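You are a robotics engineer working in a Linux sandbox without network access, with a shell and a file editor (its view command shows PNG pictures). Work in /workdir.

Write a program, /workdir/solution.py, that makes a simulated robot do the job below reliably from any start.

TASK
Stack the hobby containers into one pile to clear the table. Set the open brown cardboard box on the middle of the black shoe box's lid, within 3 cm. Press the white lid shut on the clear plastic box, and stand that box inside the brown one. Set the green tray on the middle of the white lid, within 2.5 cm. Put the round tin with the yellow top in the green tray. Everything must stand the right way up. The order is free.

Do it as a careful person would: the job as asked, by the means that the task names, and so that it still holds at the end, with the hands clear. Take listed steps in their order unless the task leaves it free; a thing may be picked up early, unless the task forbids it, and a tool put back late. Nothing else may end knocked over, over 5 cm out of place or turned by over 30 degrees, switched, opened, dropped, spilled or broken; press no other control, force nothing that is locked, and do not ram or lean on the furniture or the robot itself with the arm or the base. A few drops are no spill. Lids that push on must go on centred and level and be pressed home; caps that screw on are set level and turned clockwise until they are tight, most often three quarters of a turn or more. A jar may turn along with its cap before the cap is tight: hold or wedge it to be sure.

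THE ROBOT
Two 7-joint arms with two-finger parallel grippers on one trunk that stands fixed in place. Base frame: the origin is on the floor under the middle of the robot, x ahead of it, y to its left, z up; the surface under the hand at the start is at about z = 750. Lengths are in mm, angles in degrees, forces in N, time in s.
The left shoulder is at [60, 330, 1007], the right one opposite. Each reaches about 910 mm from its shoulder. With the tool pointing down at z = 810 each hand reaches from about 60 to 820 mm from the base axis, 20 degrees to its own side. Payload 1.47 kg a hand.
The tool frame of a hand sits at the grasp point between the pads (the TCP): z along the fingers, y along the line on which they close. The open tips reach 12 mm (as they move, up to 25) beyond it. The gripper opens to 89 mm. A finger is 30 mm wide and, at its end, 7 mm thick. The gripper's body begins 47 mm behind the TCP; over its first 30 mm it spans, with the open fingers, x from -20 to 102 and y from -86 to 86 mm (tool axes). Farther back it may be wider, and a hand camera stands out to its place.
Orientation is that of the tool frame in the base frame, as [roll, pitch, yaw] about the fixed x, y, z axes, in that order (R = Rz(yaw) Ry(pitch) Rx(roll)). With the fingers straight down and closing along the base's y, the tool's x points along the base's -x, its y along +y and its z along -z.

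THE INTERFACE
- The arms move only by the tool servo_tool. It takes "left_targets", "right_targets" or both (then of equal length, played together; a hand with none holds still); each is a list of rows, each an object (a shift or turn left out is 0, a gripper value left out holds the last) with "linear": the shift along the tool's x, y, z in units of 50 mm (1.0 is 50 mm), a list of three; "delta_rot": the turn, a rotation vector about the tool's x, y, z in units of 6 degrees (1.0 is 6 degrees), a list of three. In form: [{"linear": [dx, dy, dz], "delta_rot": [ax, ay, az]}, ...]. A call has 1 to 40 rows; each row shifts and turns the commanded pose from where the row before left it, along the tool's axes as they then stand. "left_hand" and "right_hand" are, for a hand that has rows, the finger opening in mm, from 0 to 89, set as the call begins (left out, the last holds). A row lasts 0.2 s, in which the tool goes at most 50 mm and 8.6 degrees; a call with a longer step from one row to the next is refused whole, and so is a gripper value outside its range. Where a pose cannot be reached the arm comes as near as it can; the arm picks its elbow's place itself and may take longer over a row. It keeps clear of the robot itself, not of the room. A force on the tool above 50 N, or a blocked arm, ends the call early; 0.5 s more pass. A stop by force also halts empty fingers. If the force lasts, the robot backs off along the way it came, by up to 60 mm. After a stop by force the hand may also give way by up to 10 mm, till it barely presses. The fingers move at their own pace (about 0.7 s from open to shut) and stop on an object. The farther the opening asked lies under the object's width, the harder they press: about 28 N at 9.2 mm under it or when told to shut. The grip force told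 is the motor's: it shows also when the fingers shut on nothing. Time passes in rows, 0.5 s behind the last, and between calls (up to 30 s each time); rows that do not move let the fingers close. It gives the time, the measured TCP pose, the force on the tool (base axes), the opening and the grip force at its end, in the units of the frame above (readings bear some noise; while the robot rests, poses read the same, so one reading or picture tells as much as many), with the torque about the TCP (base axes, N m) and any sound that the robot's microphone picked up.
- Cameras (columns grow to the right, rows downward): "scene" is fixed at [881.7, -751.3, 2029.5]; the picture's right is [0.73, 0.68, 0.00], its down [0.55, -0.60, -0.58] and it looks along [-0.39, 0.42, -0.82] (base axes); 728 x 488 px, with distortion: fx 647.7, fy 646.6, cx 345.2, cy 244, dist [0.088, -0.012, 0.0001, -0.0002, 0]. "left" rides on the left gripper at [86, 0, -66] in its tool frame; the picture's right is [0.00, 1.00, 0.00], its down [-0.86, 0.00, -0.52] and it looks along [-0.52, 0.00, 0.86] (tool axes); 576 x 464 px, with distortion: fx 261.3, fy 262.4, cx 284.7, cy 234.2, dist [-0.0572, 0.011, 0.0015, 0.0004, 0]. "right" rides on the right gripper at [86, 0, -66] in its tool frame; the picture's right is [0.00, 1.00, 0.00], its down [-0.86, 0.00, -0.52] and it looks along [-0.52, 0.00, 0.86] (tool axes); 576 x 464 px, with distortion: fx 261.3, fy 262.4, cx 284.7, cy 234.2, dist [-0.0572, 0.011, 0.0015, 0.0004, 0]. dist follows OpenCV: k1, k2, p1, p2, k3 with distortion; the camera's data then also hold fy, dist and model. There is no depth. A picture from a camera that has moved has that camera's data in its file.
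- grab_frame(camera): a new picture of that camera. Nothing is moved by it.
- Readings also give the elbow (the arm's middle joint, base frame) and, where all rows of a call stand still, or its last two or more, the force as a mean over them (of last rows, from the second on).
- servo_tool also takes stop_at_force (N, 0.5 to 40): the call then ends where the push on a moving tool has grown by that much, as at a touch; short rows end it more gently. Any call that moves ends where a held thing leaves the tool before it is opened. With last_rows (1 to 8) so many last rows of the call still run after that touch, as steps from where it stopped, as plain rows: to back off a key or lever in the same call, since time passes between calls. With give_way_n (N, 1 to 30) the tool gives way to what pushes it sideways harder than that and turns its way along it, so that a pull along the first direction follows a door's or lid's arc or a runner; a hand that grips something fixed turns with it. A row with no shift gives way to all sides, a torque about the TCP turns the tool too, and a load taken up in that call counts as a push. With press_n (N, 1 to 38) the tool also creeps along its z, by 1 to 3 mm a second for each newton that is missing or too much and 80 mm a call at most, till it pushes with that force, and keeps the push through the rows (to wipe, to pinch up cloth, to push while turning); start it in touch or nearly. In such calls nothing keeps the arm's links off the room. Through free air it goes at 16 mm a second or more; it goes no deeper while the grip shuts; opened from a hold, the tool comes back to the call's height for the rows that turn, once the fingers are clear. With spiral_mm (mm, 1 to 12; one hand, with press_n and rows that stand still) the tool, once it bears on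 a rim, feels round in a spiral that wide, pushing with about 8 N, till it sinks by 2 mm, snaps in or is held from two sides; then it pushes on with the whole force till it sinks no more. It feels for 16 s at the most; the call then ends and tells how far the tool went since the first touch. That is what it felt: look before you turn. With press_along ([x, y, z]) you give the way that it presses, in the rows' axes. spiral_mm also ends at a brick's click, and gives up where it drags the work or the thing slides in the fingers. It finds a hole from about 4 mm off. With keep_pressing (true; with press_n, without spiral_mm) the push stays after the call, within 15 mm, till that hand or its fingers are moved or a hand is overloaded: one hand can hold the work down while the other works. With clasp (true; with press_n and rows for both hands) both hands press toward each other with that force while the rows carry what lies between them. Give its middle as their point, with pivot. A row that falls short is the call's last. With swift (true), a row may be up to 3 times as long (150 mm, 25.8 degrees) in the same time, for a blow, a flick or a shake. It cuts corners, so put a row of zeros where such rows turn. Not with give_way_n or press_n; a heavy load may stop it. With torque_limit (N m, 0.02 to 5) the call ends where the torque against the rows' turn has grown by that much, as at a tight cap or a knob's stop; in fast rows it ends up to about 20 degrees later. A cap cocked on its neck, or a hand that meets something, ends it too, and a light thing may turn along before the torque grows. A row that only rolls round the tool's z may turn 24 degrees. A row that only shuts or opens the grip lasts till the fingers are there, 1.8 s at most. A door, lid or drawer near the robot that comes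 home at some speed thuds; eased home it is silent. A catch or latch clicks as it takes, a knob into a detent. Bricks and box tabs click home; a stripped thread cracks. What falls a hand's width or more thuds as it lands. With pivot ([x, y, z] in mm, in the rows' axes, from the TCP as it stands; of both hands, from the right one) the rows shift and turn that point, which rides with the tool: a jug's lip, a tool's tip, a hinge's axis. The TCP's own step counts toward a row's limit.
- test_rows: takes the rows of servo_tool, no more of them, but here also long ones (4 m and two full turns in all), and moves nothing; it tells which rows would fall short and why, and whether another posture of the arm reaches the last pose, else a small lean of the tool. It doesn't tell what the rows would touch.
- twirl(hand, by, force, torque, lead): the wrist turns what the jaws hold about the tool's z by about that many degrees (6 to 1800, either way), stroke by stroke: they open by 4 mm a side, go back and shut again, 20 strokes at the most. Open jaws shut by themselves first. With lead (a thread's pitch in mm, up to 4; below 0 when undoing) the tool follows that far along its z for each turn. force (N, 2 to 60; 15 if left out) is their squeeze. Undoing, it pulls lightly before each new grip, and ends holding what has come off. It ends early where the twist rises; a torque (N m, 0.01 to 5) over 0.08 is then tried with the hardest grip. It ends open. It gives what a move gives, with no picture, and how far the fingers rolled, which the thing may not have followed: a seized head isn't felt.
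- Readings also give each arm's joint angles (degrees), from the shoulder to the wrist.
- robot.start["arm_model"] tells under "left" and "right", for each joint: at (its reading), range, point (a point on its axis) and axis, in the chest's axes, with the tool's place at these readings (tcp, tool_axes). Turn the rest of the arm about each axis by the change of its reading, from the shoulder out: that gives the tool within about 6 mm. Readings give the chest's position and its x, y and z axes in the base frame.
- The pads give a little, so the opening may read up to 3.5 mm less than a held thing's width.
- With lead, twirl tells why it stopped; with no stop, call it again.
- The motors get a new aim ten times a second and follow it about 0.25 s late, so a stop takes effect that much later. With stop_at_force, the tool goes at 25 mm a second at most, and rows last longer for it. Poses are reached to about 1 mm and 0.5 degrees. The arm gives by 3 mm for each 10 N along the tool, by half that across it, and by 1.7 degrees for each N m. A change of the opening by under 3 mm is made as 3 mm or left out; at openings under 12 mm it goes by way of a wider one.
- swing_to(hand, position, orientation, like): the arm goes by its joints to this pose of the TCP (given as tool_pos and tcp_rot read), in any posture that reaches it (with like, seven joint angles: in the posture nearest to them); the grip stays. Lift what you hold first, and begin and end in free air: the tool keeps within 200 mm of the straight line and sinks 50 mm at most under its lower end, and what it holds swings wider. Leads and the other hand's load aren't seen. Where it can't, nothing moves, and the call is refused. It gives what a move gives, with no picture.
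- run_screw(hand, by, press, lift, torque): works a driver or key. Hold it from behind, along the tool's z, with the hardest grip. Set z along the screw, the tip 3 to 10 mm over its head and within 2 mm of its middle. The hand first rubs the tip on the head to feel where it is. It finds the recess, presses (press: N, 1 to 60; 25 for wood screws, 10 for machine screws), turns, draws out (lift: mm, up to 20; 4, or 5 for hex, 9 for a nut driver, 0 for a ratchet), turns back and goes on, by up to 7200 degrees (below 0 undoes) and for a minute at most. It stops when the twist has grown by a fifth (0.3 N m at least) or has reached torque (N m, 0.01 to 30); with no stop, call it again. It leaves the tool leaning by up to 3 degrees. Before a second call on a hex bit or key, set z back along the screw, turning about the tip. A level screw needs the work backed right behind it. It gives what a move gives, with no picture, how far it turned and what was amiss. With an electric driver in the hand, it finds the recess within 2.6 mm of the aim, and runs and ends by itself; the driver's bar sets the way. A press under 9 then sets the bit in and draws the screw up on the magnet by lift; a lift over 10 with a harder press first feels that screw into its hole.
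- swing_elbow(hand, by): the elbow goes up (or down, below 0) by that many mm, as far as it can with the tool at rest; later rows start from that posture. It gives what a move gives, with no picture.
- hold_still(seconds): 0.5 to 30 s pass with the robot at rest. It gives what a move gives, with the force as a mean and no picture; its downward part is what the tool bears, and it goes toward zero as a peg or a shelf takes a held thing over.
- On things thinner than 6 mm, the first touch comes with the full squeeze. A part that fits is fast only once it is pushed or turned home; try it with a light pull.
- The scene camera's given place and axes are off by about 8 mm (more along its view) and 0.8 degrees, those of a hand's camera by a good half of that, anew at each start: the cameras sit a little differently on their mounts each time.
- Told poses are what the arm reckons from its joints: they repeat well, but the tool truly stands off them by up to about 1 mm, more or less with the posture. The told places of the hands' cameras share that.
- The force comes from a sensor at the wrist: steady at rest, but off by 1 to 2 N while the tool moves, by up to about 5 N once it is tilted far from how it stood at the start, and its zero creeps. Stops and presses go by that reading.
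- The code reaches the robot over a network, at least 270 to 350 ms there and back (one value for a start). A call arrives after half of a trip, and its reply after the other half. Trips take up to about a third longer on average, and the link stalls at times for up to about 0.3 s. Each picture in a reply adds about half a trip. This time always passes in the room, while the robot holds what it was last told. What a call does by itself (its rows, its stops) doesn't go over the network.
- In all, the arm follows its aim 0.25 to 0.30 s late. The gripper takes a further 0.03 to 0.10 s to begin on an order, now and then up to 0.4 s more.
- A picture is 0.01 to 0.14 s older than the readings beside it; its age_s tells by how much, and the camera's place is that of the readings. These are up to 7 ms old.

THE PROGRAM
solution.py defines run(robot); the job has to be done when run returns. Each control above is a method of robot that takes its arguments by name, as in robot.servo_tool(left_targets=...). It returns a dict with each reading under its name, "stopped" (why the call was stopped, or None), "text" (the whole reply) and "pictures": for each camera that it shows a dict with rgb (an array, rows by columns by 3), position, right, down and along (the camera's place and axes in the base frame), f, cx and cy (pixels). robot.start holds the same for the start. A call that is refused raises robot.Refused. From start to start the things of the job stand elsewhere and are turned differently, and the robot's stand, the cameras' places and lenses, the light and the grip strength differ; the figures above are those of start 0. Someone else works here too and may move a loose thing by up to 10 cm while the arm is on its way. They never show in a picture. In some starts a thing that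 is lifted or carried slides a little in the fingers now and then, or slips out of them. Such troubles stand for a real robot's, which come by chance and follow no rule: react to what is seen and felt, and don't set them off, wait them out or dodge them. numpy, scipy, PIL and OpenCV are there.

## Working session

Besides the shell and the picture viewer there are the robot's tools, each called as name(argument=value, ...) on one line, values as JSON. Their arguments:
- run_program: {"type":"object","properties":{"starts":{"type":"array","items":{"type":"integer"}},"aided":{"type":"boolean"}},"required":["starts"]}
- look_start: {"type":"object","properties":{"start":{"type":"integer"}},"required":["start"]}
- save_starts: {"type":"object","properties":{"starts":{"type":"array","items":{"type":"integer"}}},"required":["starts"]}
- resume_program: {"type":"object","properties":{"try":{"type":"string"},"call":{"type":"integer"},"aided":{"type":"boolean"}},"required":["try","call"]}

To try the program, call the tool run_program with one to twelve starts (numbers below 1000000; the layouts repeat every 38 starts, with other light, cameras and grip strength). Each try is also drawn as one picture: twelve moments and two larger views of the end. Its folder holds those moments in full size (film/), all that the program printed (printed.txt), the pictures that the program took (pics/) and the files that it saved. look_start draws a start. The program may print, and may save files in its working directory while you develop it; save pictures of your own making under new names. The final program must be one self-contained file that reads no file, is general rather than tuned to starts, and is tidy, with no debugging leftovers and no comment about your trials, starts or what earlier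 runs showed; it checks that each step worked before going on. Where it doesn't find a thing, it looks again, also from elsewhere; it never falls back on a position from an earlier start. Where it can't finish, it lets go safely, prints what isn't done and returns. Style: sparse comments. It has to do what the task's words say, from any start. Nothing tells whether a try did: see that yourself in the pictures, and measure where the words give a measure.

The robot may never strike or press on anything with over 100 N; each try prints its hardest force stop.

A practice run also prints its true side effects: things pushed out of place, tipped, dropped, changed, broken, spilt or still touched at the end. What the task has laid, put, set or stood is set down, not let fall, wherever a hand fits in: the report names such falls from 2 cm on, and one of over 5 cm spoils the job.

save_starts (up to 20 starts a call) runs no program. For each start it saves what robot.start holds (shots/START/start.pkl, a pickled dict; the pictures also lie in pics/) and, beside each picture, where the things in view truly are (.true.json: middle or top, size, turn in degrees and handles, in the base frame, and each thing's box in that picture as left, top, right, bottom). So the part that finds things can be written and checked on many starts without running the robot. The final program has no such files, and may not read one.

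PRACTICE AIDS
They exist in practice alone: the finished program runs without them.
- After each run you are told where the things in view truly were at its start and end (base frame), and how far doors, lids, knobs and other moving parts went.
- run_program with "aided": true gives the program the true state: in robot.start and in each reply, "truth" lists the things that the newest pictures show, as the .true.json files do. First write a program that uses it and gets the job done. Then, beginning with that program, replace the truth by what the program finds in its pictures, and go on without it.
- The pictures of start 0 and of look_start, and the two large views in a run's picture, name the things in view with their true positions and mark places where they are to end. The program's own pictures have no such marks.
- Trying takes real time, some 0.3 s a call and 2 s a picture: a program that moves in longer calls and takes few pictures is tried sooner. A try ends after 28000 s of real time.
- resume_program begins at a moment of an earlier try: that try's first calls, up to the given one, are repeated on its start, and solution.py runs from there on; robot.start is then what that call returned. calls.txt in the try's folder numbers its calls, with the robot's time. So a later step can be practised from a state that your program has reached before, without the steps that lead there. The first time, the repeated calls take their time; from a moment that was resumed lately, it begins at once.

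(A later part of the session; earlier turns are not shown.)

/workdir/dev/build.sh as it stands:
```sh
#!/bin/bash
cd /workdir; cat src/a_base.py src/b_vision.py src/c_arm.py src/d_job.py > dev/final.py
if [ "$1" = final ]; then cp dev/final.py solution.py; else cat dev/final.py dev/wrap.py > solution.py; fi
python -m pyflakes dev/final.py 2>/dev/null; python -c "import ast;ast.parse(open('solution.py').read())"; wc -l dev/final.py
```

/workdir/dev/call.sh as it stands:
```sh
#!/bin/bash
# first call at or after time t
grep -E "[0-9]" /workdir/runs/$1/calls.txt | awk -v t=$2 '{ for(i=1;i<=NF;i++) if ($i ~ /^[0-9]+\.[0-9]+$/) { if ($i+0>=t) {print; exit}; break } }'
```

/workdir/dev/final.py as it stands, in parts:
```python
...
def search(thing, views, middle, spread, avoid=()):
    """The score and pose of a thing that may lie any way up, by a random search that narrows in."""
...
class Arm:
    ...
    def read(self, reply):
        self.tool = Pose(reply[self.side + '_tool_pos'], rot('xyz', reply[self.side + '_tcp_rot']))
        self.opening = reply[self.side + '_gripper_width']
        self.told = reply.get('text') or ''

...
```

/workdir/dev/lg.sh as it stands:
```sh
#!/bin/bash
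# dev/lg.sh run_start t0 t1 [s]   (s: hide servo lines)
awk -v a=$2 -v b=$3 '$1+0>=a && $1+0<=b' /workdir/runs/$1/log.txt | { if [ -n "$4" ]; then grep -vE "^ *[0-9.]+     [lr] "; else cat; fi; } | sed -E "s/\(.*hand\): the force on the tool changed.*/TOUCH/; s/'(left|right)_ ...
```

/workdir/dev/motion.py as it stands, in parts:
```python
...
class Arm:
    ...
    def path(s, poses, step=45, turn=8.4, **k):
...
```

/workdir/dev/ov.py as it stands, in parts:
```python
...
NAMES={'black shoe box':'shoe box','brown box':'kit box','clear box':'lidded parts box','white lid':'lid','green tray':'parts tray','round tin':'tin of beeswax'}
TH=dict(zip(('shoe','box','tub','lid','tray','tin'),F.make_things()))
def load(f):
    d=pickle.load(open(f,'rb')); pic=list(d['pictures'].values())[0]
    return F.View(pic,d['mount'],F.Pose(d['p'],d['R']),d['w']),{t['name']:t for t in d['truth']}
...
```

```bash
cd /workdir && python dev/sum.py 041
```

```text
0: 181 lid slipped out. S(408,-183,755 t4/3 e1) N L4.6 L3.5 382 The pile is complete.
2: 122 tub has been moved. N N L4.5 L2.9 375 The pile is complete.
3: 181 lid slipped out. S(457,-177,755 t4/3 e1) 243 lid slipped out. S(471,206,765 t16/16 e2) R(l3 l16 c253 >0) 303 lid is not free to be gripped. S(470,202,781 t163/16 e2) R(l35 l40 c0 >70) 364 lid is not free to be gripped. S(471,206,764 t13/13 e2) R(r2 l13 c38 >0) S(391,-413,755 t4/3 e2) 513 lid slipped out. S(404,97,911 t52/51 e2) R(l6 l52 c0 >0) 579 lid is not between fingers. S(401,108,920 t132/47 e2) R(l41 l8 c0 >70) 641 lid is not between fingers. S(400,95,908 t48/47 e2) R(l66 l42 c45 >26) S(377,536,756 t3/3 e2) 788 lid slipped out. S(392,407,755 t3/3 e2) 851 lid slipped out. S(394,436,756 t3/3 e2) 916 lid slipped out. S(314,580,771 t178/157 e50) R(l17 l54 c2 >70) S(379,364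,756 t4/3 e2) 1060 lid slipped out. S(379,329,756 t3/3 e2) N L4.9 L3.6 1202 tray has been moved. 1298 The pile is complete.
10: 80 box has been moved. N N N N L4.5 L2.5 319 tray slipped out. S(711,-220,747 t0/0 e3) 438 The pile is complete.
11: N N L4.8 L2.9 326 The pile is complete.
17: 198 lid slipped out. S(545,-144,770 t179/180 e3) R(r35 l57 c0 >70) S(384,-242,755 t4/3 e0) 330 lid is not between fingers. S(384,-242,772 t176/3 e0) R(r17 l55 c0 >70) 395 lid is not free to be gripped. S(383,-240,755 t4/3 e0) R(r3 l4 c0 >0) 465 lid slipped out. S(408,-250,755 t4/3 e1) 528 lid slipped out. S(574,-300,782 t174/174 e3) R(r52 l39 c0 >74) S(370,-430,770 t179/180 e3) R(r35 l55 c0 >70) 683 lid slipped out. S(333,-167,770 t179/180 e4) R(r42 l65 c0 >70) S(409,-467,755 t4/3 e1) 834 lid slipped out. S(477,532,770 t180/180 e4) R(l28 l45 c0 >74) S(294,283,753 t0/77 e139) 1007 lid is not between fingers. S(297,279,753 t0/180 e4) 1080 lid is not between fingers. S(299,275,770 t180/180 e4) R(l46 l45 c0 >74) S(524,500,771 t178/179 e3) R(l35 l58 c0 >70) S(412,405,755 t3/3 e2) N L4.2 L3.0 1402 tray slipped out. S(509,-375,755 t10/8 e1) R(r8 l10 c0 >0) 1464 tray slipped out. S(508,-376,755 t10/8 e1) R(r24 l10 c0 >0) S(385,-170,748 t1/0 e2) 1654 The pile is complete.
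22: 181 lid slipped out. S(509,-229,755 t4/3 e1) 241 lid slipped out. S(454,-205,756 t4/3 e1) 302 lid slipped out. S(537,350,754 t3/3 e1) 378 lid slipped out. S(318,148,753 t4/4 e1) 457 lid slipped out. S(443,-12,932 t9/9 e0) R(l3 l9 c0 >0) 523 lid is not between fingers. S(447,-23,948 t171/9 e1) R(l11 l49 c0 >70) 590 lid is not between fingers. S(449,-20,932 t9/9 e1) R(r6 l9 c0 >0) 667 lid slipped out. S(464,-295,755 t3/3 e1) N L4.7 L3.6 810 tray slipped out. S(627,-403,754 t4/178 e2) 860 tray is not free to be gripped. S(628,-406,754 t4/178 e2) 911 tray is not free to be gripped. S(628,-404,754 t4/178 e3) R(r16 l4 c0 >0) 971 tray is not free to be gripped. S(625,-404,754 t4/178 e2) R(r20 l4 c0 >0) 1031 tray is not free to be gripped. S(623,-405,753 t4/178 e2) R(r20 l4 c8 >0) 1094 tray is not free to be gripped. S(626,-404,754 t4/178 e2) R(r31 l23 c25 >0) 1154 tray is not free to be gripped. S(625,-402,754 t4/178 e2) R(r17 l22 c25 >0) 1216 tray is not free to be gripped. 1220 Stopped: tray cannot be gripped. Not done: s
33: N N L5.2 L3.7 390 The pile is complete.
36: 143 tub slipped out. S(276,-283,812 t180/180 e1) R(r31 l25 c25 >118) 209 tub slipped out. S(304,-276,811 t178/180 e30) R(r31 l23 c21 >118) 278 tub slipped out. S(570,-237,758 t15/14 e1) R(r0 l9 c0 >0) 350 tub slipped out. S(456,-376,750 t2/0 e1) 465 lid slipped out. S(526,-113,755 t4/3 e1) 533 lid slipped out. S(537,-97,755 t4/3 e0) 601 lid slipped out. S(527,-105,769 t180/180 e3) R(r11 l56 c0 >70) S(498,-395,755 t3/3 e0) N L4.5 L3.3 835 tray slipped out. S(697,-133,747 t1/0 e3) 957 The pile is complete.
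107: 182 lid slipped out. S(493,15,926 t15/15 e1) R(r5 l15 c60 >0) 247 lid is not between fingers. S(482,13,944 t163/16 e0) x x R(l23 l42 c0 >65) 310 lid is not free to be gripped. S(481,17,926 t16/16 e0) R(l6 l16 c0 >0) S(431,314,754 t3/3 e1) N L4.2 L2.4 594 The pile is complete.
```

```bash
cd /workdir && cat > dev/t16.py <<'EOF'
"""slides between take and put (from the truth), and slips, per thing"""
import sys; sys.path.insert(0,'/workdir/dev')
from ov import *
import glob,re,collections
SH={t.name:k for k,t in TH.items()}; out=collections.defaultdict(list)
for d in sorted(glob.glob('/workdir/runs/02[4-7]_*')+glob.glob('/workdir/runs/039_*')+glob.glob('/workdir/runs/04*')):
    try: L=open(d+'/log.txt').read()
    except: continue
    prone='slipped' in L; cur=None
    for l in L.split('\n'):
        m=re.search(r'TRACK (\d+) (take|put|pick|\w+) ([a-z ]+) [\d.]+ ',l)
        if m:
            D=pickle.load(open(glob.glob(d+'/s%03d_*'%int(m[1]))[0],'rb')); t={x['name']:x for x in D['truth']}.get(NAMES[m[3]])
            if not t: continue
            rel=(np.array(t['centre'])-D['p'])@D['R']
            if m[2]!='put': cur=(SH[m[3]],rel,t['tilt'])
            elif cur: out[cur[0],prone].append('%.0f/%.0f'%((rel-cur[1])[2],t['tilt'])); cur=None
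        elif 'slipped out' in l and cur: out[cur[0],prone].append('X'); cur=None
for k in sorted(out): v=out[k]; print(k,len(v),'slips',v.count('X'),' '.join(x for x in v if x!='X'))
EOF
python dev/t16.py
```

```text
('box', False) 15 slips 0 -0/0 -0/0 1/1 6/3 0/1 1/0 1/1 1/1 4/2 1/1 0/0 0/0 0/1 1/1 1/1
('box', True) 18 slips 1 1/0 0/1 14/7 0/0 0/1 8/4 0/0 -0/0 0/1 6/3 0/0 4/3 1/0 1/1 0/1 4/2 0/0
('lid', False) 15 slips 0 -0/1 0/0 1/1 1/1 0/0 -0/1 0/1 -0/1 2/1 -0/1 1/1 1/1 0/1 -2/2 1/1
('lid', True) 54 slips 35 3/2 0/1 -0/1 0/0 2/2 -0/1 0/1 -0/1 1/0 0/1 -0/0 2/2 0/1 -0/1 2/2 7/9 -0/1 -1/1 1/0
('tin', False) 15 slips 0 0/0 -0/0 -0/0 0/0 1/1 -1/1 -0/0 -0/0 2/0 -0/0 -1/0 0/0 -0/1 -0/0 -1/0
('tin', True) 23 slips 9 0/0 1/0 -0/0 0/0 7/0 -0/0 0/0 -0/1 0/0 0/0 0/1 6/1 0/1 12/0
('tray', False) 15 slips 0 6/1 0/0 -0/0 0/0 -0/0 0/0 0/1 -0/0 5/4 0/1 -0/1 1/0 0/1 1/1 5/1
('tray', True) 35 slips 21 1/1 5/1 5/1 1/1 0/0 -1/0 7/2 6/8 0/1 4/1 1/1 6/1 -0/0 0/0
('tub', False) 15 slips 0 -1/1 -2/1 0/1 -2/2 1/2 0/1 1/1 -0/0 -0/0 0/0 -0/1 -0/1 -3/2 -2/2 -2/2
('tub', True) 28 slips 12 -2/2 -1/1 0/0 0/0 -1/0 0/0 -0/1 -2/2 -2/2 -2/2 -3/1 0/0 1/1 0/1 3/1 -2/2
```

```bash
cd /workdir && dev/lg.sh 041_start3 1056 1062;  dev/lg.sh 041_start3 1106 1175 | grep -v SEARCH; cat runs/041_start3/printed.txt | tail -5; ls runs/041_start3 | grep -v pkl
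```

```text
1056.7 l 4 {'press_n': 3, h: 0.0} [391.4, 405.4, 793.2] [-179.9, -3.2, -19.2] F [-0.9, 0.11, 3.63] w 12.2 
1056.7 TRACK 152 take white lid 0.94 [380.2, 363.4, 754.6] y160.6 t3.0 ERR [0.0, 0.5, -0.9] -0.4 (true t4)
1059.0 l 4 [391.4, 404.4, 804.4] [-179.8, -3.1, -19.2] F [0.8, -0.2, -0.6] w 12.2 
1060.6 l 10 [391.1, 405.8, 909.4] [-179.7, -3.3, -19.2] F [0.5, 0.0, -0.3] w 0.0 row 5 (left hand): the held thing left the tool; the commanded p 
1060.6 SAY Trying again: the white lid slipped out.
1107.8 l 8 [381.8, 329.1, 939.0] [179.8, 0.3, 0.1] F [0.4, -0.1, -0.1] w 20.1 
1107.8 SEE 160 inspect white lid 0.99 [378.9, 329.5, 753.8] y163.6 t2.6 ERR [1.0, 1.7, -0.7] -0.4 (true t3)
1107.8 PLAN white lid left [0.0, -42.5, 38.0] head -16.4 tilt 0.0
1111.0 l 9 {h: 26.0} [381.6, 372.1, 959.4] [-179.7, -2.6, -16.5] F [0.7, 0.0, -0.2] w 25.8 
1111.0 SEE 161 confirm white lid 1.00 [379.2, 329.8, 753.9] y163.6 t2.5 ERR [0.8, 1.5, -0.6] -0.4 (true t3)
1113.7 l 6 [389.2, 371.8, 812.0] [-179.7, -2.6, -16.5] F [0.5, -0.3, -0.4] w 25.8 
1113.7 SEE 162 confirm white lid 0.99 [379.8, 329.8, 754.2] y163.7 t3.1 ERR [0.3, 1.2, -0.3] -0.3 (true t3)
1115.5 l 2 [388.9, 370.6, 812.1] [-179.7, -2.7, -16.5] F [0.4, 0.1, -0.3] w 25.8 
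1117.0 l 3 {'saf': 3} [389.0, 371.8, 801.7] [-179.4, -3.3, -16.0] F [0.6, 0.1, -0.4] w 25.8 
1119.2 l 9 {'saf': 2} [389.4, 371.1, 793.0] [-180.0, -3.1, -16.5] F [0.1, 0.3, 0.7] w 25.8 row 7 TOUCH
1121.5 l 4 {'press_n': 3, h: 0.0} [389.9, 371.1, 792.9] [-180.0, -3.3, -16.5] F [-0.49, 0.33, 3.26] w 12.2 
1121.5 TRACK 163 take white lid 0.93 [379.7, 328.6, 755.5] y163.3 t3.0 ERR [0.6, 0.4, -0.0] 0.3 (true t4)
1123.8 l 4 [389.2, 370.8, 804.4] [-180.0, -3.4, -16.5] F [0.5, -0.2, -0.8] w 12.2 
1126.8 l 10 [390.8, 371.2, 1024.4] [-180.0, -3.4, -16.5] F [0.5, 0.0, -0.6] w 12.2 
1130.5 l 14 [395.4, 4.0, 1024.0] [-179.2, -0.4, -2.1] F [0.4, 0.1, -1.0] w 12.2 
1130.5 TRACK 164 put white lid 0.95 [394.3, -39.8, 985.6] y177.7 t0.9 ERR [-0.4, 0.6, -0.9] -0.3 (true t1)
1130.5 FOLLOW 164 put clear box 0.91 [392.8, 40.2, 871.5] y177.4 t0.0 ERR [-1.1, -1.8, 0.0] -0.6 (true t0)
1133.6 l 8 [397.1, 87.1, 1023.8] [-178.6, -0.4, -2.1] F [0.5, -0.5, -1.0] w 12.2 
1135.8 l 7 {'saf': 4} [397.3, 87.3, 991.9] [-178.1, -0.6, -2.1] F [0.3, 0.3, -0.9] w 12.2 
1138.7 l 17 {'saf': 1} [397.7, 87.2, 976.7] [-178.1, -0.6, -2.6] F [0.1, 0.1, -0.6] w 12.2 row 10 TOUCH
1140.5 l 9 {'saf': 2} [397.4, 87.3, 972.1] [-178.3, -0.5, -2.5] F [0.3, 0.1, -0.8] w 12.2 row 5 TOUCH
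1142.2 l 3 {h: 20.0} [397.7, 87.1, 972.4] [-178.4, -0.6, -2.5] F [0.38, 0.06, -0.55] w 20.1 
1143.8 l 4 [396.9, 86.2, 1009.3] [-178.4, -0.6, -2.5] F [0.2, 0.3, -0.4] w 20.1 
1143.8 LETGO
1147.1 l 11 [338.5, 449.5, 1101.0] [-179.8, 0.1, 0.2] F [0.6, 0.2, -0.4] w 20.1 
1150.6 r 13 [399.1, 47.0, 1116.2] [179.9, 0.0, 48.0] F [-0.1, -0.7, 0.2] w 20.1 
1150.6 SEE 165 inspect white lid 1.00 [395.5, 45.2, 930.6] y177.5 t5.5 ERR [1.0, 0.2, 0.0] 0.5 (true t8)
1153.4 r 7 {h: 0.0} [503.7, 40.7, 991.5] [-179.9, -0.2, 87.5] F [-0.2, -0.4, 0.3] w 0.0 
1155.9 r 8 {'saf': 3} [504.5, 40.2, 952.2] [-179.9, -0.1, 87.4] F [-0.3, -0.4, 0.0] w 0.0 
1159.2 r 12 {'saf': 8} [481.9, 41.0, 951.9] [179.7, 0.1, 87.4] F [0.2, -0.8, -0.1] w 0.0 
1161.3 r 6 [504.3, 40.8, 992.1] [-179.9, 0.1, 87.9] F [-0.2, -0.6, 0.0] w 0.0 
1161.3 NUDGE (0, -1)
1163.7 r 7 [397.9, 48.7, 1115.0] [180.0, 0.1, 47.8] F [-0.5, -0.4, 0.0] w 0.0 
1163.7 SEE 166 inspect white lid 1.00 [383.3, 42.8, 924.1] y178.0 t1.0 ERR [0.6, 0.3, -0.4] 0.0 (true t0)
1166.4 r 6 {h: 0.0} [383.5, 43.0, 996.1] [-180.0, 0.0, 88.1] F [-0.5, -0.9, 0.1] w 0.0 
1167.9 r 3 [383.3, 42.5, 975.4] [-180.0, 0.1, 88.0] F [-0.4, -0.5, 0.4] w 0.0 
1170.7 r 13 {'saf': 2} [383.6, 42.5, 961.8] [-180.0, 0.1, 88.0] F [-0.1, -0.5, 0.5] w 0.0 row 10 TOUCH
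1170.7 LEVEL 4.9
1173.2 r 8 {'press_n': 20} [385.0, 45.5, 960.8] [179.5, -0.1, 88.0] F [-1.87, -4.38, 17.41] w 0.0 
Trying again: the white lid slipped out.
Trying again: the white lid slipped out.
Trying again: the white lid slipped out.
Trying again: the green tray has been moved.
The pile is complete.
calls.txt
film
film.png
log.txt
pics
printed.txt
solution.py
```

```bash
cd /workdir && for s in 3 17 22 36; do echo == $s; grep -E "left the tool|heard" runs/041_start$s/log.txt | grep -v snap | sed -E "s/\(.*hand\): the held thing left the tool.*commanded[^[]*/LEFT /; s/F \[[^]]*\]//" | tr -s ' ' | cut -c1-130; done; dev/lg.sh 041_start3 690 722 | grep -v SEARCH
```

```text
== 3
 181.6 r 10 [416.6, -180.5, 951.7] [-180.0, 3.4, -90.0] w 0.0 row 7 LEFT ['heard: thud']
 243.9 r 13 [388.5, 88.3, 1024.9] [179.6, -0.4, 0.1] w 0.0 row 13 LEFT ['heard: thud']
 513.0 r 19 [393.2, 75.7, 1024.9] [179.2, -0.2, -0.8] w 0.0 row 18 LEFT 
 788.8 l 20 [362.9, 445.2, 1024.0] [-179.7, -2.4, 24.2] w 0.0 row 5 LEFT ['heard: thud']
 851.8 l 10 [375.2, 446.6, 916.3] [-179.9, -3.3, 21.8] w 0.0 row 5 LEFT 
 916.6 l 10 [374.7, 475.9, 1025.2] [-180.0, -3.0, 23.8] w 0.0 row 10 LEFT ['heard: thud']
1060.6 l 10 [391.1, 405.8, 909.4] [-179.7, -3.3, -19.2] w 0.0 row 5 LEFT 
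== 17
 198.7 l 13 [499.7, -127.7, 1028.0] [-179.8, 3.4, -88.7] w 0.0 row 1 LEFT ['heard: thud']
 465.4 r 4 [348.2, -215.4, 842.2] [179.7, -3.8, 53.4] w 0.0 row 4 LEFT 
 528.0 r 11 [381.6, -108.7, 1024.6] [-180.0, -2.2, 31.0] w 0.0 row 5 LEFT ['heard: thud']
 683.0 r 23 [325.1, -251.7, 878.7] [-179.8, 42.8, -65.3] w 0.0 row 19 LEFT 
 834.8 r 23 [395.3, 144.0, 1022.8] [179.1, -0.4, 0.2] w 0.0 row 23 LEFT ['heard: thud']
1402.0 r 10 [515.0, -391.7, 911.3] [-179.8, -0.2, 0.2] w 0.0 row 5 LEFT 
1464.2 r 4 [510.1, -413.0, 802.7] [170.4, -0.2, 2.5] w 0.0 row 4 LEFT 
== 22
 241.0 r 10 [467.2, -231.9, 941.7] [-179.9, 3.5, -89.2] w 0.0 row 6 LEFT 
 302.8 r 11 [437.2, 40.2, 1027.4] [179.9, -0.2, -0.5] w 0.0 row 11 LEFT ['heard: thud']
 378.3 l 8 [436.8, -12.7, 1026.4] [179.4, -0.4, -0.3] w 0.0 row 5 LEFT 
 667.0 r 20 [461.6, -336.9, 833.4] [180.0, -0.1, 0.2] w 0.0 row 20 LEFT ['heard: thud']
 810.1 r 10 [710.3, -257.0, 1015.1] [179.8, 0.1, 0.1] w 0.0 row 10 LEFT ['heard: thud']
== 36
 143.3 r 19 [405.4, -236.1, 984.8] [-174.1, 0.2, -66.3] w 0.0 row 8 LEFT ['heard: thud']
 209.8 r 5 [314.3, -282.8, 865.8] [179.9, 24.6, -53.5] w 49.7 row 4 LEFT 
 278.8 r 14 [463.6, -456.3, 863.3] [-116.1, 11.5, -7.7] w 49.7 row 14 LEFT 
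 350.5 r 12 [432.7, -366.2, 851.5] [175.5, -0.2, 1.7] w 0.0 row 9 LEFT 
 465.2 l 11 [538.1, -118.2, 908.7] [179.4, 3.9, -90.4] w 0.0 row 5 LEFT 
 533.5 l 11 [554.0, -102.6, 919.9] [179.3, 3.4, -92.1] w 0.0 row 6 LEFT 
 601.8 l 11 [552.8, -75.1, 1025.5] [179.7, 4.0, -91.0] w 0.0 row 11 LEFT 
 835.4 r 11 [700.6, -183.2, 1013.8] [180.0, 0.0, 0.1] w 0.0 row 11 LEFT ['heard: thud']
 691.3 r 12 [480.5, -479.9, 1199.0] [179.8, 0.0, -90.2] F [0.1, -0.4, 0.2] w 20.1 
 695.1 r 12 [339.4, -450.6, 1100.5] [179.9, -0.1, 0.0] F [0.0, -0.6, 0.0] w 20.1 
 695.1 OPTION left 66 lean 42.4 cost 45.3 land 26.3 lean 63.7 [391.8, 512.2, 800.4] z 1049.1
 695.1 CAN True
 699.8 l 12 {h: 46.0} [397.8, 17.9, 1006.0] [-137.6, -0.2, -3.0] F [0.8, -1.1, -0.8] w 46.0 
 701.0 l 2 [396.1, 17.4, 1004.6] [-137.6, -0.3, -2.9] F [0.9, -1.0, -1.1] w 46.0 
 705.7 l 19 {'saf': 3} [398.9, 68.3, 949.4] [-137.4, 0.2, -3.4] F [0.7, -1.0, -1.3] w 46.0 
 707.6 l 3 {h: 0.0} [399.3, 67.9, 950.3] [-137.3, 0.1, -3.4] F [0.65, -1.25, 0.88] w 16.3 
 709.3 l 4 [399.2, 68.6, 961.0] [-137.4, 0.2, -3.4] F [0.4, -1.0, -1.3] w 16.3 
 711.6 l 7 [398.6, 68.7, 1049.1] [-137.6, 0.1, -3.1] F [0.6, -1.2, -1.5] w 16.3 
 718.1 l 28 [391.4, 511.3, 843.6] [-116.5, -0.1, 29.9] F [-0.1, -1.5, -1.7] w 16.3 
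```

```bash
cd /workdir && for t in 1106 1131 1147 1165 1190; do dev/call.sh 041_start3 $t; done; printf 'def run(robot):\n    robot.hold_still(seconds=1)\n' > solution.py
```

```text
484 1107.8 s servo_tool
499 1133.6 s servo_tool
505 1147.1 s servo_tool
514 1166.4 s servo_tool
525 1190.7 s servo_tool
```

resume_program(try="041_start3", call=505, aided=true)

```text
start 3: the program ran to its end; ended at 1149 s after 1 calls; force stops 0; side effects: food box/cap was dropped, not set down; picture: runs/042_start3/film.png
truly, at the start (base frame, mm): kit box middle [332.0, 478.0, 768.0], turned 73.0 degrees; box lid middle [390.0, 50.0, 852.0], turned 0.0 degrees; lidded parts box middle [424.0, -516.0, 780.0], turned -44.0 degrees; kit box top [332.0, 478.0, 751.0], turned 73.0 degrees; parts tray middle [654.0, -208.0, 758.0], turned 0.0 degrees; lid middle [460.0, -180.0, 763.0], turned -90.0 degrees; tin of beeswax middle [499.0, 236.0, 762.0], turned 71.0 degrees; parts tray top [654.0, -208.0, 751.0], turned 0.0 degrees; shoe box middle [390.0, 50.0, 808.0], turned 0.0 degrees; front bumper middle [593.0, 27.0, 751.0], turned -12.0 degrees; rear bumper middle [617.0, 60.0, 751.0], turned -49.0 degrees; side panel middle [685.0, 140.0, 807.0], turned 18.0 degrees; hub disc middle [636.0, 83.0, 751.0], turned -25.0 degrees; plywood sheet middle [675.0, -335.0, 751.0], turned -8.0 degrees; hub disc middle [644.0, 22.0, 751.0], turned -132.0 degrees; windscreen frame middle [685.0, 168.0, 789.0], turned 108.0 degrees
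truly, at the end (base frame, mm): kit box middle [394.0, 47.0, 888.0], turned 90.0 degrees; box lid middle [390.0, 48.0, 852.0], turned 0.0 degrees; lidded parts box middle [393.0, 42.0, 902.0], turned -2.0 degrees; kit box top [394.0, 47.0, 871.0], turned 90.0 degrees; parts tray middle [654.0, -208.0, 758.0], turned 0.0 degrees; lid middle [397.0, 46.0, 939.0], turned 177.0 degrees; tin of beeswax middle [499.0, 236.0, 762.0], turned 71.0 degrees; parts tray top [654.0, -208.0, 751.0], turned 0.0 degrees; display base middle [605.0, -555.0, 756.0], turned -90.0 degrees
```

```bash
cd /workdir; cat solution.py; grep -E "LETGO|OPTION" runs/041_start3/log.txt | awk '{print $1,$2}' | tr '\n' ' '; for t in 445 728 990; do dev/call.sh 041_start3 $t; done
```

```text
def run(robot):
    robot.hold_still(seconds=1)
108.7 LETGO 155.2 LETGO 185.5 LETGO 247.9 LETGO 296.8 OPTION 307.3 LETGO 352.5 OPTION 368.3 LETGO 412.4 OPTION 452.7 LETGO 516.9 LETGO 565.8 OPTION 582.9 LETGO 631.4 OPTION 645.7 LETGO 695.1 OPTION 726.1 LETGO 792.6 LETGO 855.8 LETGO 920.4 LETGO 964.8 OPTION 998.1 LETGO 1065.0 LETGO 1143.8 LETGO 1205.4 LETGO 1246.0 LETGO 1295.5 LETGO 199 445.5 s servo_tool
314 730.8 s servo_tool
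434 994.3 s servo_tool
```

```bash
cd /workdir && dev/build.sh && wc -l src/*.py && cat src/a_base.py
```

```text
1412 dev/final.py
  351 src/a_base.py
  355 src/b_vision.py
  180 src/c_arm.py
  526 src/d_job.py
 1412 total
"""Stacks the hobby containers on the shoe box.

Things are found by fitting their outlines to the hand cameras' pictures, and are set down by touch.
Lengths are in mm, angles in degrees. A thing's frame sits at the middle of its underside.
"""
from contextlib import suppress
from dataclasses import dataclass
from functools import lru_cache
from itertools import product
from typing import Callable

import cv2
import numpy as np
from scipy.spatial.transform import Rotation

TABLE = 750.0
SAFE_Z = 1030.0
STRETCH = 635.0
FINGER_POINTS = 54
UP = np.array([0.0, 0.0, 1.0])
STILL = [{'linear': [0, 0, 0]}]


class Unfinished(Exception):
    """The job cannot be taken further."""


class Setback(Exception):
    """A step went wrong and may be tried again."""


# ---------------------------------------------------------------- geometry

def rot(axes, degrees):
    return Rotation.from_euler(axes, degrees, degrees=True).as_matrix()


def about(axis, degrees):
    return Rotation.from_rotvec(np.multiply(axis, degrees), degrees=True).as_matrix()


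def wrap(angle, period=360):
    return (angle + period / 2) % period - period / 2


def unit(angle):
    return np.array([np.cos(np.radians(angle)), np.sin(np.radians(angle)), 0.0])


def bearing(v):
    return np.degrees(np.arctan2(v[1], v[0]))


def down(way, tilt=0):
    """Fingers down, with the camera on the side of the heading `way` and the tips tilted to that side."""
    return rot('z', way) @ rot('y', -tilt) @ np.diag([1.0, -1.0, -1.0])


def heading(R):
    """The tool's turn about the vertical, leaving its lean aside."""
    return bearing((R[0, 0] - R[1, 1], R[1, 0] + R[0, 1]))


def fingertip(opening):
    return np.interp(opening, [0, 15, 25, 40, 60, 89], [24.4, 25.1, 25.2, 24.2, 21.0, 12.2])


@lru_cache
def hand(opening):
    """Points on the fingers, then on the rest of the hand and the wrist, each with the room that it wants."""
    y, z = opening / 2, fingertip(opening)
    finger = ((0, 0), (6, 0), (12, 0), (0, 14), (13, 14), (0, 28), (14, 28), (0, 42), (18, 42))
    body = [(x, y + 26, z - 52) for x in (-10, 10)] + [(x, 52 + 0.4 * opening, -66) for x in (-8, 8)]
    body += [*product((-24, 4, 32), (0, 26, 52), [-47]), *product((-36, 36), (25, 50), (-95, -140)),
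             (-56, 16, -80), (-56, 16, -122), (76, 15, -78), (100, 15, -62), (110, 15, -80), (60, 5, -105)]
    wrist = [(*(40 * unit(a))[:2], back) for a, back in product(range(0, 181, 45), (-180, -235, -290))]
    half = ([(x, y + out, z - up, 2) for x, (out, up) in product((-15, 0, 15), finger)]
            + [(*p, 9) for p in body] + [(*p, 25) for p in wrist])
    return np.array([(x, s * y, z, room) for x, y, z, room in half for s in (1, -1)])


def ring(z, length, width, radius):
    """Points round a level rectangle with rounded corners."""
    points = []
    for k, (sx, sy) in enumerate(((1, 1), (-1, 1), (-1, -1), (1, -1))):
        corner = np.array([sx * (length / 2 - radius), sy * (width / 2 - radius), z])
        points += [corner + radius * unit(90 * k + a) for a in np.linspace(0, 90, 7 if radius else 1)]
    return np.array(points)


class Pose:
    def __init__(self, p=(0, 0, 0), R=np.eye(3)):
        self.p, self.R = np.array(p, float), R

    def __matmul__(self, other):
        if isinstance(other, Pose):
            return Pose(self @ other.p, self.R @ other.R)
        return self.p + np.asarray(other, float) @ self.R.T

    def __add__(self, shift):
        return Pose(self.p + shift, self.R)

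    def inverse(self):
        return Pose(-self.p @ self.R, self.R.T)

    def back(self, distance):
        return self + -distance * self.R[:, 2]

    def at_height(self, z):
        return self + (z - self.p[2]) * UP

    def varied(self, change):
        return Pose(self.p + change[:3], about(change[3:], 1) @ self.R)

    def turned(self, angle):
        return Pose(self.p, self.R @ rot('z', angle))

    def level(self, z):
        return Pose([*self.p[:2], z], rot('z', self.yaw))

    def flipped(self, height):
        """The same place for a thing of that height, the other way up."""
        return self @ Pose(height * UP, rot('x', 180))

    def apart(self, other):
        return np.linalg.norm((self.p - other.p)[:2])

    def angle_to(self, other):
        return np.degrees(Rotation.from_matrix(self.R.T @ other.R).magnitude())

    @property
    def yaw(self):
        return bearing(self.R[:, 0])

    @property
    def tilt(self):
        return np.degrees(np.arccos(np.clip(self.R[2, 2], -1, 1)))

    @property
    def lean(self):
        """Of a tool, from pointing straight down."""
        return 180 - self.tilt


# ---------------------------------------------------------------- the things

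def share(rgb, weights):
    return rgb @ np.float32(weights) / (rgb.sum(-1) + 40)


def paleness(rgb):
    return rgb.min(-1) / 200


def greyness(rgb):
    return rgb.min(-1) / (rgb.max(-1) + 1)


def white(rgb):
    return (greyness(rgb) > 0.78) & (rgb.min(-1) > 95)


def yellow(rgb):
    """Overexposed yellow is paler."""
    return share(rgb, (0.5, 0.5, -1)) > np.where(rgb[..., 0] > 250, 0.05, 0.11)


def bare_table(rgb):
    return share(rgb, (1, 0, -1)) < -0.12


@dataclass(eq=False)
class Grasp:
    pose: Pose              # of the tool, in the thing's frame
    opening: float          # of the fingers: coming, leaving
    release: float
    gauge: tuple            # range of the opening when the thing is held
    cost: float = 0.0
    squeeze: float = 0.0
    shallow: bool = False   # on a rim so low that the inner finger has to bear on the thing


@dataclass(eq=False)
class Thing:
    name: str
    rings: tuple            # (z, length, width, corner radius), the widest near the top first
    height: float
    tone: Callable          # grows from the surroundings into the thing
    colour: Callable        # true for its pixels
    clear: bool = False     # then that holds on the blue table only
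    shiny: bool = False     # then tone and colour are those of its top, and the rest is metal
    flat: bool = True       # lies level when left to itself
    floor: float = 0.0      # height at which it bears the next thing
    cavity: tuple = ()      # heights between which it is hollow
    grasps: tuple = ()      # for taking it to the pile
    rescues: tuple = ()     # for taking it however it has fallen
    task: str = ''
    tolerance: float = 0.0  # from the middle of the thing below
    turns: tuple = (0, 180)
    pose: Pose = None
    view: object = None
    placed: bool = False    # has been set down on the pile by hand
    astray: bool = False    # may lie anywhere, any way up
    misses: int = 0         # failures to take it, in a row

    def __post_init__(self):
        self.hull = np.vstack([ring(*r) for r in self.rings])
        self.body = np.vstack([self.hull, ring(0, *self.rings[-1][1:])])
        self.half = np.array(self.rings[0][1:3]) / 2
        self.round = self.half[0] == self.half[1]
        self.sight = max(160, 1.7 * np.linalg.norm(self.half))

    def renew(self, pose, view):
        """Takes the new pose, in that of its like-looking turns which is nearest to the old one."""
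        turn = wrap(pose.yaw - self.pose.yaw) if self.pose else 0
        self.pose, self.view = pose.turned(-turn if self.round else -180 * round(turn / 180)), view

    def setback(self, what, missed=False):
        self.astray, self.placed = True, False
        self.misses += missed
        return Setback(f'the {self.name} {what}')

    @property
    def middle(self):
        return self.pose @ (self.height / 2 * UP)

    def landing(self, grasp):
        """A pose on the table from which it tips upright; failing that, onto its side; or else upside down."""
        axis = np.cross(grasp.pose.R[:, 2], -UP) + 1e-3 * grasp.pose.R[:, 1] * [1, 1, 0]
        axis /= np.linalg.norm(axis)
        foot = (ring(0, *self.rings[-1][1:]) @ np.cross(axis, UP)).max()
        tipping = np.degrees(np.arctan2(foot, self.height / 2))
        shape = grasp.pose @ hand(grasp.release)[:, :3]
        halfway = [about(axis, 90)] if self.round else [rot('x', 118)] if self.clear else []
        for R in (*(about(axis, tilt) for tilt in np.linspace(0, tipping - 10, 9)), *halfway, about(axis, 180)):
            pose = Pose((TABLE - (self.body @ R[2]).min()) * UP - R @ (self.height / 2 * UP) * [1, 1, 0], R)
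            if (pose @ grasp.pose).lean < 68 and ((pose @ shape)[:, 2] - TABLE > hand(0)[:, 3]).all():
                return pose
        return None

    def beside(self, points):
        """How far the points lie outside the thing's walls, and their heights in its frame."""
        local, corner = self.pose.inverse() @ points, self.rings[0][3]
        out, z = abs(local[:, :2]) - self.half + corner, local[:, 2]
        taper = (self.half[0] - self.rings[-1][1] / 2) * np.clip(1 - z / self.height, 0, 1)
        return np.linalg.norm(np.maximum(out, 0), axis=1) + np.minimum(out.max(1), 0) - corner + taper, z

    def distance(self, points):
        side, z = self.beside(points)
        outside = np.max([side, z - self.height, -z], 0)
        if not self.cavity:
            return outside
        return np.maximum(outside, np.min([-side - 2, z - self.cavity[0], self.cavity[1] - z], 0))

    def hint(self, rgb):
        """True for pixels that may be the thing's, whichever way up it lies."""
        if self.shiny:
            return share(rgb, (1, 0, -1)) > -0.02
        return self.colour(rgb) | (self.clear & ~bare_table(rgb))

    def contrast(self, inside, outside):
        step = self.tone(inside) - self.tone(outside)
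        if self.shiny:
            step = np.maximum(step * (self.tone(inside) > 0.2), (inside - outside)[..., 0] / 250)
        return np.clip(step / 0.1, -1, 1) * (0.2 + 0.8 * self.hint(inside))


def pinch(tips, way, tilt=0, beyond=24.5, lead=0):
    """Tool pose whose fingertips end at `tips`, or with their lower corner at that height and `lead` ahead."""
    lean = np.sin(np.radians(tilt))
    return Pose(tips + 15 * abs(lean) * UP + lead * lean * unit(way), down(way, tilt)).back(beyond)


def by_faces(tips, way):
    """The two tool poses that point along the heading `way` and close on a thing's top and underside."""
    return [Pose(tips, down(way, 90) @ rot('z', turn)).back(24.5) for turn in (90, -90)]


def walls(x, y):
    """The middles of four walls, each with both headings that run along it."""
    return [(rot('z', 90 * k) @ [(x, y)[k % 2], 0, 0], 90 * (k + s)) for k, s in product(range(4), (1, -1))]


def make_things():
    sides, ends = (1, -1), (0, 180)
    shoe = Thing('black shoe box', ((120, 317, 199, 2), (84, 317, 199, 2), (0, 311, 191, 2)), 120,
                 lambda c: c[..., 2] / -300, lambda c: c.max(-1) < 125, floor=120)

    def box_grasps(*tilts):
        return [Grasp(pinch(p + 20 * unit(h) + 11.5 * UP, h, t), 40, 30, (0.8, 6), abs(t))
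                for (p, h), t in product(walls(98, 105.5), tilts)]

    box = Thing('brown box', ((36, 200.8, 215.4, 0), (0, 200.8, 215.4, 0)), 36,
                lambda c: share(c, (1, 0, -1)), lambda c: share(c, (1, 0, -1)) > 0.08, floor=1.5, cavity=(1.5, 99),
                grasps=box_grasps(0), rescues=box_grasps(0, 25),
                task='set the brown box on the shoe box', tolerance=15, turns=(0, 90, 180, 270))

    # The clear box's wall leans outward, and only a deep pinch along it carries the box level.
    tub = Thing('clear box', ((59.5, 162.4, 90.3, 25.5), (61, 161.4, 89.3, 25.5), (0, 140, 68, 15.5)), 61,
                paleness, lambda c: (greyness(c) > 0.35) & (share(c, (1, 0, -1)) < -0.04), clear=True,
                floor=60.5, cavity=(1.5, 199),
                grasps=[Grasp(Pose([0, s * 37.2, 34], rot('x', -6 * s) @ down(h)), 34, 30, (1.2, 7))
                        for s, h in product(sides, ends)],
                task='stand the clear box in the brown one', tolerance=25)
    tub.rescues = (
        tub.grasps
        + [Grasp(Pose([s * 77, 0, 50], rot('y', 8 * s)) @ pinch(-24 * UP, h, t, lead=18), 34, 30, (1.2, 16), 30)
           for s, h, t in product(sides, (90, 270), (0, 25, 45, -25, -45))]
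        + [Grasp(Pose().flipped(61) @ pinch(38 * UP, h, t, 17), 89, 89, (64, 82), 20, 50)
           for h, t in product(ends, (0, 25, -25, 50, -50))])

    lid = Thing('white lid', ((15.5, 170.2, 98.2, 30), (17, 165.2, 93.2, 27.5), (0.5, 170.2, 98.2, 30)), 17,
                paleness, white, flat=False, floor=17, cavity=(-99, 12),
                grasps=[Grasp(pinch([0, s * 42.5, 13.5], h), 26, 20, (10, 15), shallow=True)
                        for s, h in product(sides, ends)],
                task='press the white lid shut', tolerance=30)
    lid.rescues = (
        [Grasp(pinch(p + 13.5 * UP, h), 26, 20, (10, 15), 60 * (h % 180 > 0), shallow=True)
         for p, h in walls(78.5, 42.5)]
        + [Grasp(Pose().flipped(17) @ pinch(p + 7 * UP, h, t, lead=8), 28, 28, (1, 9))
           for (p, h), t in product(walls(84, 48), (0, 25, 45, 56, 64, -25))]
        + [Grasp(pose, 46, 46, (8, 30), 40) for p, h in walls(60, 24)[::2]
           for shift in ((0, -45, 45) if p[1] ** 2 > 1 else (0,))
           for pose in by_faces(p + [shift, 0, 8], h + 90)])

    def tray_grasps(spots, tilts, cost, lead):
        return [Grasp(pinch(p + 4.5 * UP, h, t, lead=lead), 26, 20, (0.8, 6), cost * abs(t))
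                for (p, h), t in product(spots, tilts)]

    rims = walls(63.5, 43.5)
    tray = Thing('green tray', ((16, 129, 89.2, 0), (0, 129, 89.2, 0)), 16,
                 lambda c: share(c, (-1, 2, -1)), lambda c: share(c, (-1, 2, -1)) > 0.1, floor=1.5, cavity=(1.5, 99),
                 grasps=tray_grasps([(p, h) for p, h in rims if h % 180 == 0], (0, 12, 22, 32, 40), 6, -60),
                 task='set the green tray on the lid', tolerance=12)
    tray.rescues = (tray_grasps(rims, (0, 25, 45, -25), 1, 8)
                    + [Grasp(pose, 46, 46, (8, 19), 40) for p, h in walls(40, 20)[::2]
                       for pose in by_faces(p + 8 * UP, h + 90)])

    ways = range(0, 360, 15)
    tin = Thing('round tin', ((23.7, 75.8, 75.8, 37.9),), 24,
                lambda c: share(c, (0.6, 0.6, -1.2)), yellow, shiny=True,
                grasps=[Grasp(pinch(3.5 * UP, h, t, 17), 89, 86, (71, 78), 6 * t, 60)
                        for h, t in product(ways, (0, 12, 22))],
                task='put the tin in the tray', tolerance=28, turns=(90, 270))
    tin.rescues = (
        [Grasp(side @ pinch(z * UP, h, t, 17, lead=14), 89, 89, (68, 78), 4 * z, 60)
         for side, z, h, t in product((Pose(), Pose().flipped(24)), (3.5, 11), ways, (0, 25, 45, 60, -25, -40))]
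        + [Grasp(pose, 50, 50, (19, 27), 60, 10) for h in ways for pose in by_faces(12 * UP, h)])
    return shoe, box, tub, lid, tray, tin
```

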